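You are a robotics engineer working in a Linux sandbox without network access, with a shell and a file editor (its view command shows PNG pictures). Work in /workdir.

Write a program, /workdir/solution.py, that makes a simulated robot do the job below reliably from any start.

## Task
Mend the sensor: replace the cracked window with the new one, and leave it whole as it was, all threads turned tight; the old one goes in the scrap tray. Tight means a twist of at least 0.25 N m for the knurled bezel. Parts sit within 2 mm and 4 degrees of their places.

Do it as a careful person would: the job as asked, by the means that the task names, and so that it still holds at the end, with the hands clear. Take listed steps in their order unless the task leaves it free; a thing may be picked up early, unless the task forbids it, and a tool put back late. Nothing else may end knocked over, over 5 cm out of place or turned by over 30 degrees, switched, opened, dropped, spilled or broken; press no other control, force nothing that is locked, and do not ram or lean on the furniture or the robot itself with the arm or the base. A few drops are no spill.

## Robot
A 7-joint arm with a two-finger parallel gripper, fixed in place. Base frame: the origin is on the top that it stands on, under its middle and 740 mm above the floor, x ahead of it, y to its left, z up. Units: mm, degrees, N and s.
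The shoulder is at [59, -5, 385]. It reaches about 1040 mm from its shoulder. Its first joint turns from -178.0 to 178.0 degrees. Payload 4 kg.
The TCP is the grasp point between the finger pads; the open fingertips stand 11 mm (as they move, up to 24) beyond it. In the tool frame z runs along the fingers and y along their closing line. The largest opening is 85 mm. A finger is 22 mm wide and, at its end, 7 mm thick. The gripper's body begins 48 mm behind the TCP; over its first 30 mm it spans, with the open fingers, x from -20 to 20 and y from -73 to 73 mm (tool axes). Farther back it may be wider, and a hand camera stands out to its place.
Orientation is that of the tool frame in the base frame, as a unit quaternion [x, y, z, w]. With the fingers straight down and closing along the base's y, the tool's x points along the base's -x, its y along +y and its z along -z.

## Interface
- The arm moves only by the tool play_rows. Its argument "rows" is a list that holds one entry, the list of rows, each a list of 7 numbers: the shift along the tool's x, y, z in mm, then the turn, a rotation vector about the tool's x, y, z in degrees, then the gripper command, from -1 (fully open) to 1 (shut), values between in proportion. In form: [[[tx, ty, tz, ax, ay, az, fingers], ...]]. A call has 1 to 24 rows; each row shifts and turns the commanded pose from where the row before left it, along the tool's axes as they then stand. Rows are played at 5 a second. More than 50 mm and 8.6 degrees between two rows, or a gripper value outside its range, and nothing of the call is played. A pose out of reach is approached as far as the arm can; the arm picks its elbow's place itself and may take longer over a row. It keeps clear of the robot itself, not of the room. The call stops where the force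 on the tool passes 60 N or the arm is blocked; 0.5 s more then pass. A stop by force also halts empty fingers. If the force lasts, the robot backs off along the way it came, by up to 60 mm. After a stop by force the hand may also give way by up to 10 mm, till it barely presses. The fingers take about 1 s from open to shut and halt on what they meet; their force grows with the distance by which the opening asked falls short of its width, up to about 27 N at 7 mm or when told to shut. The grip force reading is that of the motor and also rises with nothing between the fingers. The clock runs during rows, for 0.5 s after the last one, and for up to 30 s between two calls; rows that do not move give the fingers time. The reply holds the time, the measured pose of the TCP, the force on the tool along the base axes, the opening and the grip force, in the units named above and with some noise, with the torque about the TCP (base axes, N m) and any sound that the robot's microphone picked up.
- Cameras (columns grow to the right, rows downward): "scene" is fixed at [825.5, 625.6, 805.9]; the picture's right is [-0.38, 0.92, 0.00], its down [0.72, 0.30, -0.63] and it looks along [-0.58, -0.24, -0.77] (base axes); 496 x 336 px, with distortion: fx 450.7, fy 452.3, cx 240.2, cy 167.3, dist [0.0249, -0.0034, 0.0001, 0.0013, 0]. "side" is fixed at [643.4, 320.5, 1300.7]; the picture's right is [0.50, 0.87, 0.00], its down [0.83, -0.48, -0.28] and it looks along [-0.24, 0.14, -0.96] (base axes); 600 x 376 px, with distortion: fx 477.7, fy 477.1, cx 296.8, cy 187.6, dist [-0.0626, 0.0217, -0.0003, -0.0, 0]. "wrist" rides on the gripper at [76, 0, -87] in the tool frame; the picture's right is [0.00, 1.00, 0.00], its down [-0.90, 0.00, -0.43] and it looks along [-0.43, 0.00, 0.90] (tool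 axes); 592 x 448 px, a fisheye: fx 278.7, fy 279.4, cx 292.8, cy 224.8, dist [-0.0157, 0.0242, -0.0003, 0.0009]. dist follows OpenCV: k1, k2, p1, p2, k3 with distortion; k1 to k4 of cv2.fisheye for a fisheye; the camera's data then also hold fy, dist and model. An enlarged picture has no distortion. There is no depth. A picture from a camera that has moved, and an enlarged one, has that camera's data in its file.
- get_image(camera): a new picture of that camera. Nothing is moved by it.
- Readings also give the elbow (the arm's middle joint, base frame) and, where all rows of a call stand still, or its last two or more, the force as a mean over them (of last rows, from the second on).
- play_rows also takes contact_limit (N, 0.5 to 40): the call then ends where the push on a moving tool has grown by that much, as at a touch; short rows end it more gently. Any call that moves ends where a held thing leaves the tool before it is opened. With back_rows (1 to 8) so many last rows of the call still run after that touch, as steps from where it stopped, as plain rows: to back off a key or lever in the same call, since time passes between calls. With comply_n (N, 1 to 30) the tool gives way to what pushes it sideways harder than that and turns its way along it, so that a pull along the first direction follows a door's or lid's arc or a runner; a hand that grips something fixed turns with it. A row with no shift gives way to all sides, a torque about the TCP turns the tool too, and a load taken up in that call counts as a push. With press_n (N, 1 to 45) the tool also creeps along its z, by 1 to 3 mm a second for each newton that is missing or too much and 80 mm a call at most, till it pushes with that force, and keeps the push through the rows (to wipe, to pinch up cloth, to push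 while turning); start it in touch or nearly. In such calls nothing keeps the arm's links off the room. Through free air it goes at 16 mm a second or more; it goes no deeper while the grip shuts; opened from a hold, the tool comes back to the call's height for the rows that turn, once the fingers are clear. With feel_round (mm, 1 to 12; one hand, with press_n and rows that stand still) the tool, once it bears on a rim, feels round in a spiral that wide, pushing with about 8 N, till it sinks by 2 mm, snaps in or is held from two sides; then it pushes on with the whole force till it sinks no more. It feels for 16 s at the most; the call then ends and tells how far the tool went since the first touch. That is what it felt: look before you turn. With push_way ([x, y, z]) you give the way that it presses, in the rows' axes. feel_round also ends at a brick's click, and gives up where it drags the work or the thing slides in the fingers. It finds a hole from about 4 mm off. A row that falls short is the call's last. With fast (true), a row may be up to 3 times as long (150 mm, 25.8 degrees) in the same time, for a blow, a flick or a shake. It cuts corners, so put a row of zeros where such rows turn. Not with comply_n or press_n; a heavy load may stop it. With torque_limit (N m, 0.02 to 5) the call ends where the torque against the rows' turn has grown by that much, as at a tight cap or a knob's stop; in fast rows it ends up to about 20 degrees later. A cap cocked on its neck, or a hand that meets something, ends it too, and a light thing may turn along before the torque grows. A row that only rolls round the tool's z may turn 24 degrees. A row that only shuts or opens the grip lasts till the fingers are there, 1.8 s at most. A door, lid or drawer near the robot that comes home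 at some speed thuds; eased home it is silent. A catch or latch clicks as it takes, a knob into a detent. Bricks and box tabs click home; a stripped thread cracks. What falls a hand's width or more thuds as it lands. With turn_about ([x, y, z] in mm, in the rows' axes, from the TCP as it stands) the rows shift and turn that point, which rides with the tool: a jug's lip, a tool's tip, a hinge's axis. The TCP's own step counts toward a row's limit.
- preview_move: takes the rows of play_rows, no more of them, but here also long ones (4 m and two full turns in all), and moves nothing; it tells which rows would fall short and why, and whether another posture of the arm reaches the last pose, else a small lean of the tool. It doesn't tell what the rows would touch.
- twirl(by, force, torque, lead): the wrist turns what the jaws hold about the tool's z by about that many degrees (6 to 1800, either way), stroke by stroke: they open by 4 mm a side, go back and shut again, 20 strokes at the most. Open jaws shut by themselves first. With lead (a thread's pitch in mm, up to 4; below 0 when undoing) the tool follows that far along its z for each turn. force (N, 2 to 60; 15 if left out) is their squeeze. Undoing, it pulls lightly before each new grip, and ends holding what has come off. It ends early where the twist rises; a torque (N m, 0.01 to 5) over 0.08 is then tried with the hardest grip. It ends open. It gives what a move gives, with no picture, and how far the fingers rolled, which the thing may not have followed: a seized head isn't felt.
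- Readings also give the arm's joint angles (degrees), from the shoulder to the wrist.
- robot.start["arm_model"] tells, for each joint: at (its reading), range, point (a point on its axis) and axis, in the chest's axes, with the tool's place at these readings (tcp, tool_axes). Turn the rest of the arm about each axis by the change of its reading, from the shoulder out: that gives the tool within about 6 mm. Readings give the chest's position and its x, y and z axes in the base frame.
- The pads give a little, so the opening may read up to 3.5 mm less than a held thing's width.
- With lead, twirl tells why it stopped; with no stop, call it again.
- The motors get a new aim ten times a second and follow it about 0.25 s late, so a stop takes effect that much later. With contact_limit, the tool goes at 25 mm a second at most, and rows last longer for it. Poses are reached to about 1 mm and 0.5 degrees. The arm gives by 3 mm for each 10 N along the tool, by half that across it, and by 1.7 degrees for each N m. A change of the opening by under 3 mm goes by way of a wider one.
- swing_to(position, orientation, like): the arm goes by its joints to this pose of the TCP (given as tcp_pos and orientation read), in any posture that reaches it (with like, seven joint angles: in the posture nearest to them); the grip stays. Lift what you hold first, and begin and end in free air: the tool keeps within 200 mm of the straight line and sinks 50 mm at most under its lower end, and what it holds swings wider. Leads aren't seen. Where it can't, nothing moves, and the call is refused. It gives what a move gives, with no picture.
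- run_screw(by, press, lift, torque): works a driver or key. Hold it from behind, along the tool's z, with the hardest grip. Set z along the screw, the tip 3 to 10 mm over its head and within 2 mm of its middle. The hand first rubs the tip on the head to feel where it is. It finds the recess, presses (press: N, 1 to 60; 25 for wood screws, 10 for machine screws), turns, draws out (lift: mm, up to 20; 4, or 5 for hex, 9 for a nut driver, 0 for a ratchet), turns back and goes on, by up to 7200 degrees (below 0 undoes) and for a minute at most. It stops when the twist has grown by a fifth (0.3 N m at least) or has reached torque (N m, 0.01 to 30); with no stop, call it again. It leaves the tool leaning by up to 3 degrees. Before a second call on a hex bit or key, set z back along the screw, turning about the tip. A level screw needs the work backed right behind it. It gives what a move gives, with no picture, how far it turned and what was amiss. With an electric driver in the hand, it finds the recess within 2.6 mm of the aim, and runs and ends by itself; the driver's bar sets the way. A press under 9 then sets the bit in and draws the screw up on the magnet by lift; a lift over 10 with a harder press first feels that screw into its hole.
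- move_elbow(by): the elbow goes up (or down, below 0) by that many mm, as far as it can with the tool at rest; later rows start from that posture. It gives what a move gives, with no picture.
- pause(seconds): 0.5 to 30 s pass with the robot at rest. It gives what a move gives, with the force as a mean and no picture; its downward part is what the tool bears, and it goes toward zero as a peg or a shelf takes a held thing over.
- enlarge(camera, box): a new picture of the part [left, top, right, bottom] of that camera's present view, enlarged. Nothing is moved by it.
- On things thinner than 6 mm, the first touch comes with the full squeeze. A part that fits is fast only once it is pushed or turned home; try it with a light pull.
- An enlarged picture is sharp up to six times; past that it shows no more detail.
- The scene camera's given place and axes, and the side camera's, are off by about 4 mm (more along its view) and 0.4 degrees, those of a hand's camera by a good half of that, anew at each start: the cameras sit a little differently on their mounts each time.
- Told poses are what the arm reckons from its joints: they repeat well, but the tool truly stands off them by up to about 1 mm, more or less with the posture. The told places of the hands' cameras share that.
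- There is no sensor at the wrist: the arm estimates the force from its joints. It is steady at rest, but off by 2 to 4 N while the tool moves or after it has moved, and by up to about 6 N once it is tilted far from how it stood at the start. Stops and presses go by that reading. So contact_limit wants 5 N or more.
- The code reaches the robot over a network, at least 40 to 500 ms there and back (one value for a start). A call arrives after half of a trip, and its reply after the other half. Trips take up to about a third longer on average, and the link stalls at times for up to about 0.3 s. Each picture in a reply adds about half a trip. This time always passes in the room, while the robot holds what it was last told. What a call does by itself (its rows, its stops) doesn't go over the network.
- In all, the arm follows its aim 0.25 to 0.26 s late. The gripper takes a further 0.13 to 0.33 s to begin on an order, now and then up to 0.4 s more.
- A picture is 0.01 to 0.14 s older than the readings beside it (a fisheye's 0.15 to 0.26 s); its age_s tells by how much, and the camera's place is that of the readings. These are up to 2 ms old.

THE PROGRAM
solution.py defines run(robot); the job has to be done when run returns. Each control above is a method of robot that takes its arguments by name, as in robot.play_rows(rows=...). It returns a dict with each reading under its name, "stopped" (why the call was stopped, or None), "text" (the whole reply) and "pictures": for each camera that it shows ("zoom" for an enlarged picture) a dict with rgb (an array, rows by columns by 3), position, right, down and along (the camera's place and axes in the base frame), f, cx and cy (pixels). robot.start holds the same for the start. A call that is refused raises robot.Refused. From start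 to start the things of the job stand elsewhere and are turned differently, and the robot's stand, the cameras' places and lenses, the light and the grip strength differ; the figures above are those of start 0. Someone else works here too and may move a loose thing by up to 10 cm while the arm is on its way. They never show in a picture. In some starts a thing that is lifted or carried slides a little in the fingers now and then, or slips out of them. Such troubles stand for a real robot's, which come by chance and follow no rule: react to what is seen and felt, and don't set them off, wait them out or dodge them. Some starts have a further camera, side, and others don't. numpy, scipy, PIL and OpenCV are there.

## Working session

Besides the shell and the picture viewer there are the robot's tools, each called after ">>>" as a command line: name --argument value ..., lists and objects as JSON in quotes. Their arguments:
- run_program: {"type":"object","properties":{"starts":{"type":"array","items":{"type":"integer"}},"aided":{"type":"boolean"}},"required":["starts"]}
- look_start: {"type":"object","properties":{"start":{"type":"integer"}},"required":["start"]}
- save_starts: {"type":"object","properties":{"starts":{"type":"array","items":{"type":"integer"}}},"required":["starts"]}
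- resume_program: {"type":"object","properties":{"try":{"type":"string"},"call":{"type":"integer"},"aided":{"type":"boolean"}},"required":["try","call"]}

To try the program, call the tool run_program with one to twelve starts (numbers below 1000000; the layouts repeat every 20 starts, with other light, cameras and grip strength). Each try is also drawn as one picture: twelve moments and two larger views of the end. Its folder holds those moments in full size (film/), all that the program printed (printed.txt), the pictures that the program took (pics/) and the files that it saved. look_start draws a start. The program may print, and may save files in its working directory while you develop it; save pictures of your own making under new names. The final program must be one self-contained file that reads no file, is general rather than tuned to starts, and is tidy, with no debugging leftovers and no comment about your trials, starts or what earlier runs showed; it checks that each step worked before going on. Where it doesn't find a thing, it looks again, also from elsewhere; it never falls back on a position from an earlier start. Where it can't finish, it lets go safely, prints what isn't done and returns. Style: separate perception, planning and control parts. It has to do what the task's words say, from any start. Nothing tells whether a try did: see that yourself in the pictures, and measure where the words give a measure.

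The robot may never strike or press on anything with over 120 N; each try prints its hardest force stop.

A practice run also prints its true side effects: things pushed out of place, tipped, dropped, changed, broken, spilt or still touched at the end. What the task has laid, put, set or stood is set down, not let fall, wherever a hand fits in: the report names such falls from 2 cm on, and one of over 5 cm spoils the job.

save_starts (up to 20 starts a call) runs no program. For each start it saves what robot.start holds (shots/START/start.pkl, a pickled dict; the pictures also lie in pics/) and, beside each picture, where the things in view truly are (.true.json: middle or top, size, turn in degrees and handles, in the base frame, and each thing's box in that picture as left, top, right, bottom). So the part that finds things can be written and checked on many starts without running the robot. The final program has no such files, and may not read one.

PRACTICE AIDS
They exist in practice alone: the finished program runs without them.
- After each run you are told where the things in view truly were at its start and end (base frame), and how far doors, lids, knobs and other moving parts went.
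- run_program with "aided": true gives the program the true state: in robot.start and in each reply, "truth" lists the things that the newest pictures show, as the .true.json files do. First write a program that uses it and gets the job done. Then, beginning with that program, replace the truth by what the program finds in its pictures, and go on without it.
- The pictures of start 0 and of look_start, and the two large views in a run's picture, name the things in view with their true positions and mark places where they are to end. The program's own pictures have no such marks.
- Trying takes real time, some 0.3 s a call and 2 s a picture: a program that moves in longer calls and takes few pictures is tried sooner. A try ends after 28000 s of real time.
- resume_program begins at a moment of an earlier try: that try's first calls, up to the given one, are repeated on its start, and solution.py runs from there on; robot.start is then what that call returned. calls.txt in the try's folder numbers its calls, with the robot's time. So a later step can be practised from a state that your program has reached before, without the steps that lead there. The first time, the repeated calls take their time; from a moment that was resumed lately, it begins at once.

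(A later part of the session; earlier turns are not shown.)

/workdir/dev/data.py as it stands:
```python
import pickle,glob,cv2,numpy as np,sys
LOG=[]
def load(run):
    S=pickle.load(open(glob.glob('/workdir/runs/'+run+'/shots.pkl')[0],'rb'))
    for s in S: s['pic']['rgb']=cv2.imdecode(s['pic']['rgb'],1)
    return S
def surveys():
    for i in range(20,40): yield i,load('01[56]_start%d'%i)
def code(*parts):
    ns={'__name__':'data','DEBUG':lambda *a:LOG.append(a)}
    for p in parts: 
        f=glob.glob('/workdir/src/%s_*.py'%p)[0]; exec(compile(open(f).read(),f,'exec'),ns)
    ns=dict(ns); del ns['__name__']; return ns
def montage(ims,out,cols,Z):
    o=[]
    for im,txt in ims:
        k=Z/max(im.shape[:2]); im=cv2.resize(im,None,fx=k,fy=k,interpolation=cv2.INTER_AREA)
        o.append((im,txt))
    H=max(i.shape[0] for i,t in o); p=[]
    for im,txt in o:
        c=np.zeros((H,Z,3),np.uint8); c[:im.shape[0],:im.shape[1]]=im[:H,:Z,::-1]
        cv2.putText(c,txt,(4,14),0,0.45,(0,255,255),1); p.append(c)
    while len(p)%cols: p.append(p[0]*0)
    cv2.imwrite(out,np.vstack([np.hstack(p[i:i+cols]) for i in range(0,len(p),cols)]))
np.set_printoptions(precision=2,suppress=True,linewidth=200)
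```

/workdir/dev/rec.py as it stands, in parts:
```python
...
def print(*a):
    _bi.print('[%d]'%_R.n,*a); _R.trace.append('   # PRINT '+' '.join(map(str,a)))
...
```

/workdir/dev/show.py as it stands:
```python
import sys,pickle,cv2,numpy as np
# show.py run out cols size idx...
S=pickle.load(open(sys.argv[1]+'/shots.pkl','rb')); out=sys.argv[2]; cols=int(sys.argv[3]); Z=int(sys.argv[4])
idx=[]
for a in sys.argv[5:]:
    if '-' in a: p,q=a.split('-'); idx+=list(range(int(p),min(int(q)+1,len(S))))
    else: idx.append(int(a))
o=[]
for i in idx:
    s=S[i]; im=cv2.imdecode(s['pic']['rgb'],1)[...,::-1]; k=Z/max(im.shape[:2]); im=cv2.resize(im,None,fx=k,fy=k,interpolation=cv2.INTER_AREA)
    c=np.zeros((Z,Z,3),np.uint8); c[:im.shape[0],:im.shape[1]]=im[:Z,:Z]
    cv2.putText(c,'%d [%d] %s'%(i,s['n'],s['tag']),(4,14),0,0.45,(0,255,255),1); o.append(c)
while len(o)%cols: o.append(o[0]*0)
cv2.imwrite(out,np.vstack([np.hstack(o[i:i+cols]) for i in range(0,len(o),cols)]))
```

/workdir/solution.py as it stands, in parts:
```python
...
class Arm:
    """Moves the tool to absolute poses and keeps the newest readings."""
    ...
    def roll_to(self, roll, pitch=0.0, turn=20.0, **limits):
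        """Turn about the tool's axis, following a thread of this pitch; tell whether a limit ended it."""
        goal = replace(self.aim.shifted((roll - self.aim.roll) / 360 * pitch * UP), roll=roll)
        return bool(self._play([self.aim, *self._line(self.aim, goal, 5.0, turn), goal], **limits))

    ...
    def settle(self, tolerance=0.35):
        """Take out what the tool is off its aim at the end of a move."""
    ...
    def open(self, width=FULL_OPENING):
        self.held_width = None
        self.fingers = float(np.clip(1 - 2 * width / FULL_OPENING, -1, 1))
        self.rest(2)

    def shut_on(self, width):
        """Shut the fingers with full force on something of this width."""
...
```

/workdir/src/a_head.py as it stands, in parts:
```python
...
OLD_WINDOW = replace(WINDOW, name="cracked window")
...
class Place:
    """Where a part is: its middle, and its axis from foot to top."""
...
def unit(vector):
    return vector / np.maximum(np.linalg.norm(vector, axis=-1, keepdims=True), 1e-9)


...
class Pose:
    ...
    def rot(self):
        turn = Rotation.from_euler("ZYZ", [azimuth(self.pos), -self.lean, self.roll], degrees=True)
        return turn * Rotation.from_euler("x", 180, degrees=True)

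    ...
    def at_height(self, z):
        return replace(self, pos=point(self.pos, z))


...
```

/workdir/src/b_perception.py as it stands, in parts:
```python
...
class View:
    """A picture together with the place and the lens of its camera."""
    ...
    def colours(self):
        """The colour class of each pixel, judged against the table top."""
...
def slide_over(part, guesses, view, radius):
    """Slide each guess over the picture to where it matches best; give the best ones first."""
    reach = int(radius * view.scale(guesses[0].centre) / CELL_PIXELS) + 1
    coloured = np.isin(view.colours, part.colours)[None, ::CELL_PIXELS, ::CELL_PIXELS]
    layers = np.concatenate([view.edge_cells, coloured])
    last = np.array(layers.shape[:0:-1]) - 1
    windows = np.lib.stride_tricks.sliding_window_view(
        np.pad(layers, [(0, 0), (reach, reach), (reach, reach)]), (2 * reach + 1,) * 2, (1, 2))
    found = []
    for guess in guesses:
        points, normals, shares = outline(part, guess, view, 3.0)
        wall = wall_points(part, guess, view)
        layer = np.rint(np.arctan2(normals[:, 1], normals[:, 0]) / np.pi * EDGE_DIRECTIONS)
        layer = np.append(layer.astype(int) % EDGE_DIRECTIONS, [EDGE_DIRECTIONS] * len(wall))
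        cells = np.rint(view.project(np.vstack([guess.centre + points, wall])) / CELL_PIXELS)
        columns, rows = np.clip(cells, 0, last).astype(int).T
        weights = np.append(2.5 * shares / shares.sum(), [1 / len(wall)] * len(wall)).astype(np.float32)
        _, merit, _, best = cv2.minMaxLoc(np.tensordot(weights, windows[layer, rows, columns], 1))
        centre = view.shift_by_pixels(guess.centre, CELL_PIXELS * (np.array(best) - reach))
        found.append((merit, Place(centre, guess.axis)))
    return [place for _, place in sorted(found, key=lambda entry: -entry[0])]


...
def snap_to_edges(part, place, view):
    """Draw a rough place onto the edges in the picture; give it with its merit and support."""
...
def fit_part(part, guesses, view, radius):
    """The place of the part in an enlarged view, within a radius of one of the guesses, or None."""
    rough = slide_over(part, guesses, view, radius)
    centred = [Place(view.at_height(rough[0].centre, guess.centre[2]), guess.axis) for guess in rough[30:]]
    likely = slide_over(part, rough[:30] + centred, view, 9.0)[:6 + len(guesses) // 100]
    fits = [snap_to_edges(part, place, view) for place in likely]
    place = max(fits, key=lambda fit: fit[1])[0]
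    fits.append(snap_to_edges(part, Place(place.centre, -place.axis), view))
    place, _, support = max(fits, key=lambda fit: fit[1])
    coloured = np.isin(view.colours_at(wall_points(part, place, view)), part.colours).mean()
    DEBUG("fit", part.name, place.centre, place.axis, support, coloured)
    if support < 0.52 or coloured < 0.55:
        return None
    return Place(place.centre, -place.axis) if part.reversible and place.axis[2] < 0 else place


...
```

```bash
cd /workdir && grep PIC runs/017_start21/trace.txt | sed -E 's/^([0-9]+) [a-z_>]*>([a-z_]+>[a-z_]+>[a-z_]+) /\1 \2 /' | awk '$4>=15&&$4<=31' | paste -sd'|' ; python3 dev/show.py runs/017_start21 dev/t.png 4 380 21-28
```

```text
30 inspect>sight>close PIC 15 wrist|58 set_down>in_hand>close PIC 16 wrist|64 inspect>sight>close PIC 17 wrist|66 inspect>sight>close PIC 18 wrist|74 set_down>in_hand>close PIC 19 wrist|80 inspect>sight>close PIC 20 wrist|82 inspect>sight>close PIC 21 wrist|90 scrap>see_tray>wide PIC 22 wrist|92 set_down>in_hand>close PIC 23 wrist|98 inspect>sight>close PIC 24 wrist|99 scrap>see_tray>wide PIC 25 wrist|101 inspect>sight>close PIC 26 wrist|108 check_hold>in_hand>close PIC 27 wrist|118 is_seated>measure>close PIC 28 wrist|121 inspect>sight>close PIC 29 wrist|123 inspect>sight>close PIC 30 wrist|131 check_hold>in_hand>close PIC 31 wrist
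```

View /workdir/dev/t.png

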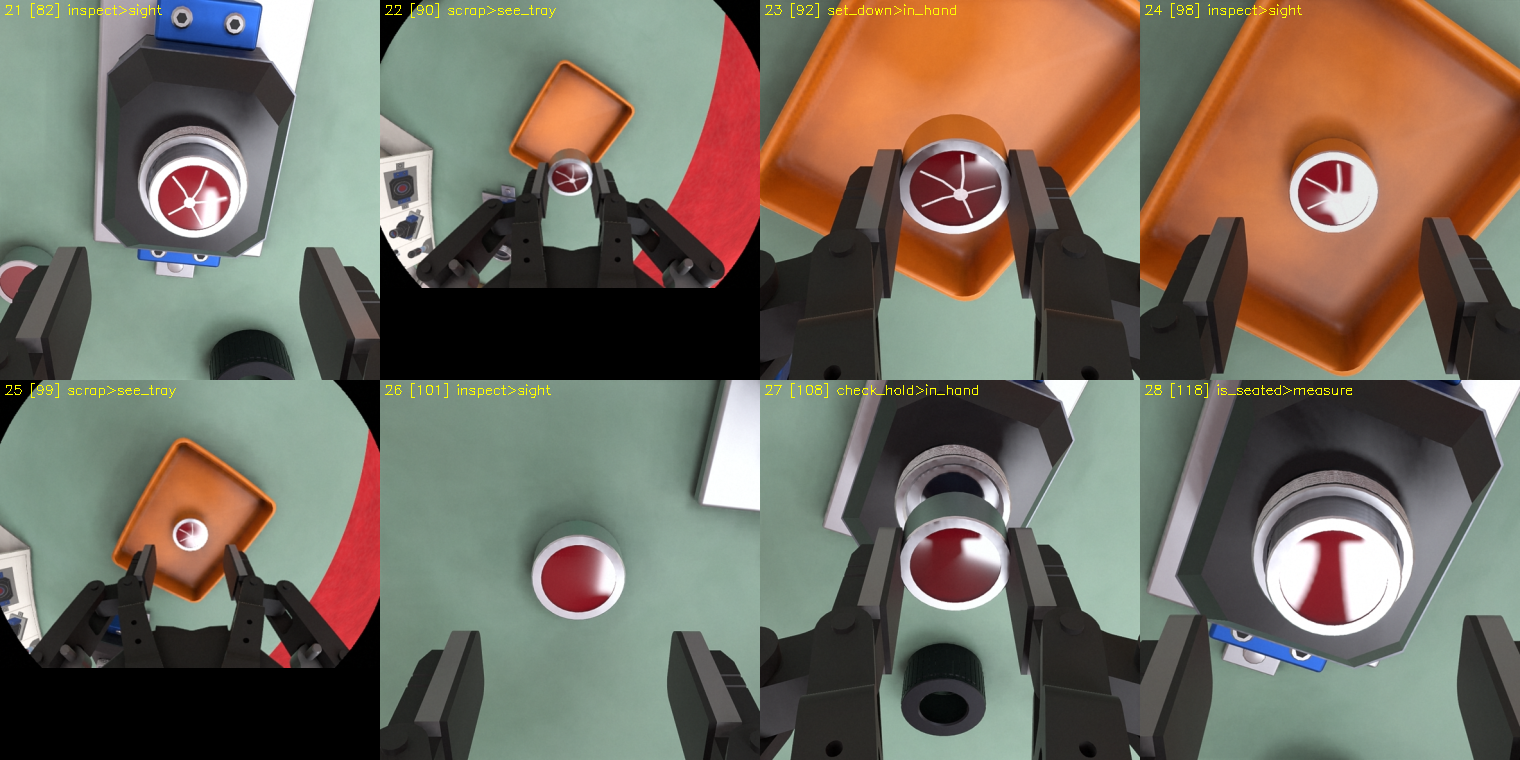

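```bash
cd /workdir && cat dev/tfit.py | head -30; cd dev; cat > t9.py <<'E'
from data import *
globals().update(code('a','b','c'))
S=load('017_start21'); s=S[23]; rot=Rotation.from_quat(s['quat']); pos=np.array(s['tcp'])
view=View(s['pic'],rot.apply([2.88,-1.72,-3.34]),View(S[22]['pic']).table_tint)
exp=Place(np.array([0.14,0,23.92]),unit(np.array([-0.05,-0.04,-1])))
centre=pos+rot.apply(exp.centre); print(centre,rot.apply(exp.axis))
guesses = [Place(view.at_height(centre, centre[2] + sag),(rot * Rotation.from_euler("y", swivel, degrees=True)).apply(exp.axis)) for sag in (0, -5, -10, 5) for swivel in range(-50, 51, 10)]
r=slide_over(OLD_WINDOW,guesses,view,20.)
for p in r[:12]+[Place(centre,rot.apply(exp.axis))]+slide_over(OLD_WINDOW,guesses[5:6],view,20.):
    q=snap_to_edges(OLD_WINDOW,p,view); print(p.centre,p.axis,'->',q[0].centre,q[0].axis,np.round(q[1:],2))
E
python3 t9.py
```

```text
from data import *
import time
globals().update(code('a','b'))
P={'knurled bezel':BEZEL,'seal ring':SEAL,'cracked window':WINDOW}
S=load('014_start6'); tint=View(S[3]['pic']).table_tint
ims=[]
def draw(view,part,place):
    im=view.rgb.astype(np.uint8).copy(); pts,_,_=outline(part,place,view,1.5)
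    for q in view.project(place.centre+pts): cv2.circle(im,tuple(int(round(v*16)) for v in q),20,(255,255,0),-1,cv2.LINE_AA,4)
    return im
if __name__=='__main__':
  for i,s in enumerate(S):
    if s['cam']!='zoom': continue
    v=View(s['pic'],table_tint=tint); t=time.time()
    if s['tag']=='cal': part,n=HEAD,'knurled bezel'
    else: n=s['tag'].split(' ',1)[1]; part=P[n]
    T=s['truth'][n]; c=np.array(T['centre'])
    g=resting_guesses(part,c+[9,-8,0],v,T['foot_top_z'][0])
    pl,m,su,co=fit_part(part,g,v,30)
    R=Rotation.from_quat(s['quat'])
    print(i,s['tag'][:12],R.inv().apply(pl.centre-c),'tilt %.1f/%d'%(pl.tilt,T['tilt']),pl.axis,'merit %.2f sup %.2f col %.2f  %.1fs'%(m,su,co,time.time()-t))
    ims.append((draw(v,part,pl),str(i)))
  pickle.dump(ims,open('/tmp/ims.pkl','wb'))
[759.97 104.16  53.52] [-0.11  0.02  0.99]
[746.47 101.96  43.52] [0.68 0.14 0.72] -> [744.32  99.92  39.79] [0.73 0.11 0.68] [0.07 0.33]
[746.47 101.96  43.52] [0.55 0.12 0.83] -> [750.58 110.67  41.22] [-0.15 -0.89  0.44] [-0.23  0.18]
[749.73 102.52  48.52] [0.55 0.12 0.83] -> [751.08 106.3   50.05] [ 0.39 -0.47  0.79] [-0.07  0.27]
[749.03 102.35  43.52] [0.4  0.1  0.91] -> [744.27  99.34  36.44] [0.45 0.19 0.87] [-0.06  0.27]
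[750.97 102.71  48.52] [0.4  0.1  0.91] -> [751.55 102.57  51.18] [0.43 0.2  0.88] [0.06 0.33]
[749.73 102.52  48.52] [0.68 0.14 0.72] -> [751.82 103.07  54.95] [0.86 0.15 0.48] [0.32 0.44]
[747.59 103.25  43.52] [0.24 0.07 0.97] -> [749.01 103.31  46.68] [0.43 0.11 0.89] [0.02 0.31]
[758.82 103.98  53.52] [-0.11  0.02  0.99] -> [759.53 104.29  54.8 ] [-0.02 -0.02  1.  ] [1.12 0.79]
[754.18 103.27  53.52] [0.4  0.1  0.91] -> [751.63 102.59  51.33] [0.43 0.19 0.88] [0.11 0.35]
[757.67 103.8   53.52] [0.07 0.05 1.  ] -> [759.52 104.29  54.8 ] [-0.02 -0.03  1.  ] [1.09 0.77]
[760.74 104.33  58.52] [-0.11  0.02  0.99] -> [759.53 104.28  54.81] [-0.02 -0.03  1.  ] [1.17 0.81]
[755.81 103.46  48.52] [-0.11  0.02  0.99] -> [759.53 104.28  54.82] [-0.02 -0.03  1.  ] [1.06 0.76]
[759.97 104.16  53.52] [-0.11  0.02  0.99] -> [759.53 104.29  54.8 ] [-0.02 -0.02  1.  ] [1.12 0.79]
[758.82 103.98  53.52] [-0.11  0.02  0.99] -> [759.53 104.29  54.8 ] [-0.02 -0.02  1.  ] [1.12 0.79]
```

```bash
cd /workdir && python3 - <<'E'
p='src/b_perception.py'; s=open(p).read()
s=s.replace("""        weights = np.append(2.5 * shares / shares.sum(), [1 / len(wall)] * len(wall)).astype(np.float32)
        _, merit, _, best = cv2.minMaxLoc(np.tensordot(weights, windows[layer, rows, columns], 1))
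""","""        edges, colours = np.split(windows[layer, rows, columns], [len(points)])
        merits = 2.5 * np.tensordot(np.float32(shares / shares.sum()), edges, 1)
        _, merit, _, best = cv2.minMaxLoc(merits + np.minimum(colours.mean(axis=0), 0.7))
""")
s=s.replace("""    fits = [snap_to_edges(part, place, view) for place in likely]
""","""    if len(guesses) > 1:
        likely += slide_over(part, guesses[:1], view, radius)
    fits = [snap_to_edges(part, place, view) for place in likely]
""")
s=s.replace('''    """The place of the part in an enlarged view, within a radius of one of the guesses, or None."""
''','''    """The place of the part in an enlarged view, or None.

    It is sought within a radius of each guess; the first guess is the likeliest.
    """
''')
s=s.replace("for sag in (0, -5, -10, 5) for swivel in range(-50, 51, 10)]","for sag in (0, -5, -10, 5) for swivel in sorted(range(-50, 51, 10), key=abs)]")
open(p,'w').write(s)
E
cat > dev/x_twist.py <<'E'
def run(robot):
    arm=Arm(robot); arm.fingers=1.0; arm.held_width=54
    def T(n,tag):
        v=[robot.pause(seconds=0.5)["torque"][2] for _ in range(n)]
        print(tag,'roll %.1f'%arm.aim.roll,arm.reading['torque'][2],v,'mean %.2f'%np.mean(v),'grip',arm.reading['gripper_force'])
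    T(8,'before')
    print(arm.roll_to(-142,1.5,2.0,torque_limit=0.3)); T(12,'held')
    arm.open(72); T(12,'open')
    arm.roll_to(25); T(8,'open')
    r=robot.move_elbow(by=400); print(r['text']); arm.reading=r
    for lim in (0.3,0.45):
        arm.roll_to(25); arm.settle(); T(8,'open'); arm.shut_on(54); T(8,'shut')
        print(arm.roll_to(-19,0,2.0,torque_limit=lim)); T(12,'held')
        arm.open(72); T(8,'open')
    arm.roll_to(25); arm.settle(); T(8,'open'); arm.shut_on(54); T(8,'shut')
    for k in range(5):
        arm.roll_to(arm.aim.roll-1); T(6,'step')
    arm.open(72); T(8,'open')
E
cat src/[a-e]_*.py dev/x_twist.py dev/rec.py > solution.py; sed -n 228,233p runs/017_start21/calls.txt | cut -c1-200
```

```text
228 427.6 s play_rows
229 433.1 s play_rows
230 438.5 s play_rows
231 440.3 s play_rows
232 441.9 s play_rows
233 442.9 s play_rows
```

>>> resume_program --try "017_start21" --call 230 --aided true

```text
start 21: the program ran to its end; ended at 671 s after 195 calls; force stops 0; side effects: none; picture: runs/018_start21/film.png
truly, at the start (base frame, mm): new window middle [446.0, 279.0, 8.0], turned -138.0 degrees; seal ring middle [550.0, 190.0, 88.0], turned 0.0 degrees; knurled bezel middle [550.0, 190.0, 83.0], turned 0.0 degrees; cracked window middle [550.0, 190.0, 80.0], turned 0.0 degrees; scrap tray inside top [763.0, 105.0, 4.0], turned -24.0 degrees
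truly, at the end (base frame, mm): new window middle [550.0, 190.0, 80.0], turned -107.0 degrees; seal ring middle [550.0, 189.0, 88.0], turned 75.0 degrees; knurled bezel middle [550.0, 190.0, 83.0], turned -111.0 degrees; cracked window middle [761.0, 104.0, 12.0], turned 83.0 degrees; scrap tray inside top [763.0, 105.0, 4.0], turned -24.0 degrees; scrap tray middle [763.0, 105.0, 14.0], turned -24.0 degrees; service leaflet middle [522.0, 495.0, 133.0], turned -18.0 degrees
09, 0.07, 0.11, 0.0, -0.09, 0.05] mean 0.04 grip 41.8
[10] False
[22] held roll -142.0 0.57 [-0.13, 0.11, -0.28, 0.14, -0.32, -0.5, 0.56, -0.48, -0.72, 0.15, -0.48, 0.18] mean -0.15 grip 39.5
[35] open roll -142.0 0.0 [0.04, 0.06, 0.05, -0.02, -0.07, 0.0, 0.01, 0.02, 0.04, 0.1, 0.07, 0.12] mean 0.04 grip 0.1
[44] open roll 25.0 0.11 [0.0, -0.04, 0.01, 0.0, -0.09, -0.09, -0.06, -0.04] mean -0.04 grip 0.1
[45] !! _run_module_as_main>_run_code ['out of reach, approached as far as the arm can: row 1']
[45] t: 498.6
tcp_pos: [549.2, 190.0, 92.7]
orientation: [0.921, 0.391, 0.002, 0.001]
ft_force: [-1.1, 0.9, 0.4]
torque: [-0.17, -0.36, -0.05]
grip_width: 72.4
gripper_force: 0.0
joint angles: [17.1, 51.6, -6.7, 90.0, 8.7, 38.7, 17.9]
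elbow: [376.0, 92.1, 646.9]
out of reach, approached as far as the arm can: row 1
chest position: [-0.2, 0.0, 384.9]
chest axes: [[1.0, 0.0, 0.0], [0.0, 1.0, 0.0], [0.0, 0.0, 1.0]]
[58] open roll 25.0 0.14 [0.08, 0.04, -0.04, 0.04, 0.1, 0.08, 0.09, 0.12] mean 0.06 grip 0.1
[67] shut roll 25.0 0.55 [-0.53, -0.35, -0.22, -0.18, -0.37, -0.21, 0.26, 0.53] mean -0.13 grip 41.5
[68] True
[80] held roll 24.0 -0.77 [-0.08, 0.48, -0.22, 0.6, -0.42, -0.34, -0.24, -0.35, -0.65, -0.49, -0.5, -0.02] mean -0.19 grip 41.4
[89] open roll 24.0 0.01 [-0.03, 0.03, 0.06, 0.04, 0.0, -0.06, 0.02, 0.09] mean 0.02 grip 0.0
[98] open roll 25.0 -0.03 [0.07, 0.06, 0.02, -0.02, -0.03, 0.03, 0.09, 0.11] mean 0.04 grip 0.0
[107] shut roll 25.0 0.55 [0.48, 0.61, -0.54, -0.46, -0.3, -0.1, 0.43, 0.54] mean 0.08 grip 41.1
[108] True
[120] held roll 13.4 -0.05 [-0.7, 0.66, -0.26, 0.86, -0.41, 0.93, -0.86, 0.82, -0.73, 0.67, 0.88, 0.68] mean 0.21 grip 39.8
[129] open roll 13.4 -0.07 [0.01, 0.04, 0.01, -0.07, -0.09, -0.15, -0.11, -0.06] mean -0.05 grip 0.1
[142] open roll 25.0 0.01 [0.02, 0.01, 0.06, -0.02, -0.03, -0.02, -0.03, -0.04] mean -0.01 grip 0.0
[151] shut roll 25.0 -0.37 [-0.24, 0.56, 0.09, 0.46, 0.57, 0.3, -0.45, -0.6] mean 0.09 grip 42.1
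[158] step roll 24.0 -0.41 [-0.35, 0.45, -0.33, -0.52, -0.63, -0.15] mean -0.25 grip 42.2
[165] step roll 23.0 -0.23 [0.04, -0.21, 0.47, -0.47, 0.0, -0.58] mean -0.12 grip 41.9
[172] step roll 22.0 0.59 [-0.25, -0.51, 0.29, 0.35, 0.23, 0.39] mean 0.08 grip 41.5
[179] step roll 21.0 0.06 [-0.5, 0.64, -0.58, -0.65, 0.61, -0.35] mean -0.14 grip 42.1
[186] step roll 20.0 -0.13 [0.07, 0.43, 0.31, 0.22, -0.45, -0.37] mean 0.04 grip 42.1
[195] open roll 20.0 0.08 [0.03, 0.09, 0.06, 0.11, 0.12, 0.15, 0.16, 0.17] mean 0.11 grip 0.0
```

```bash
cd /workdir && python3 - <<'E'
import pickle
S=pickle.load(open('runs/017_start21/shots.pkl','rb'))
print(S[-1]['truth']['knurled bezel']); print(list(S[-1]['truth']))
E
grep -E '^(19[0-9]|2[0-3][0-9]) ' runs/017_start21/trace.txt | grep -o '^[0-9]* \|knur[^/]*/[-0-9]*' | paste -sd' ' | cut -c1-1500; for r in runs/00[3-9]*; do echo $r $(wc -l < $r/printed.txt); done
```

```text
{'name': 'knurled bezel', 'centre': [550.0, 190.0, 83.0], 'size': [54.0, 54.0, 29.0], 'yaw': -112.0, 'tilt': 0, 'foot_top_z': [69.0, 98.0]}
['new window', 'seal ring', 'knurled bezel', 'cracked window', 'scrap tray inside', 'service leaflet', 'scrap tray', 'window carton', 'seal carton', 'wipe carton', 'bezel carton']
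190  knur[550, 190, 112]/-84 191  knur[550, 190, 112]/-84 192  knur[550, 190, 88]/-84 193  knur[550, 190, 88]/-84 194  knur[550, 190, 88]/-84 195  knur[550, 190, 88]/-84 196  197  knur[550, 190, 88]/-84 198  199  knur[550, 190, 88]/-84 200  knur[550, 190, 88]/-84 201  knur[550, 190, 88]/-84 202  knur[550, 190, 88]/-84 203  knur[550, 190, 88]/-84 204  knur[550, 190, 88]/-84 205  knur[550, 190, 87]/-8 206  knur[550, 190, 87]/-8 207  knur[550, 190, 87]/-8 208  knur[550, 190, 87]/-8 209  knur[550, 190, 87]/-8 210  knur[550, 190, 87]/-8 211  knur[550, 190, 87]/-8 212  knur[550, 190, 87]/-8 213  knur[550, 190, 87]/-8 214  knur[550, 190, 87]/-8 215  knur[550, 190, 85]/69 216  knur[550, 190, 85]/69 217  knur[550, 190, 85]/69 218  knur[550, 190, 85]/69 219  knur[550, 190, 85]/69 220  knur[550, 190, 85]/69 221  knur[550, 190, 85]/69 222  knur[550, 190, 84]/143 223  knur[550, 190, 84]/143 224  knur[550, 190, 84]/143 225  knur[550, 190, 84]/143 226  knur[550, 190, 84]/143 227  knur[550, 190, 84]/143 228  knur[550, 190, 84]/144 229  knur[550, 190, 84]/29 230  knur[550, 190, 83]/-89 231  knur[550, 190, 83]/-112 232  knur[550, 190, 83]/-112 233  knur[550, 190, 83]/-112 234  knur[550, 190, 83]/-112 235  knur[550, 190, 83]/-112 236  knur[550, 190, 83]/-112 237  knur[550, 190, 83]/-112 238  knur[550, 190, 83]/-112 239  knur[550, 190, 83]/-112
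runs/003_start2 60
runs/004_start2 43
runs/005_start2 24
runs/006_start2 31
runs/007_start2 35
runs/008_start2 27
runs/009_start2 17
```

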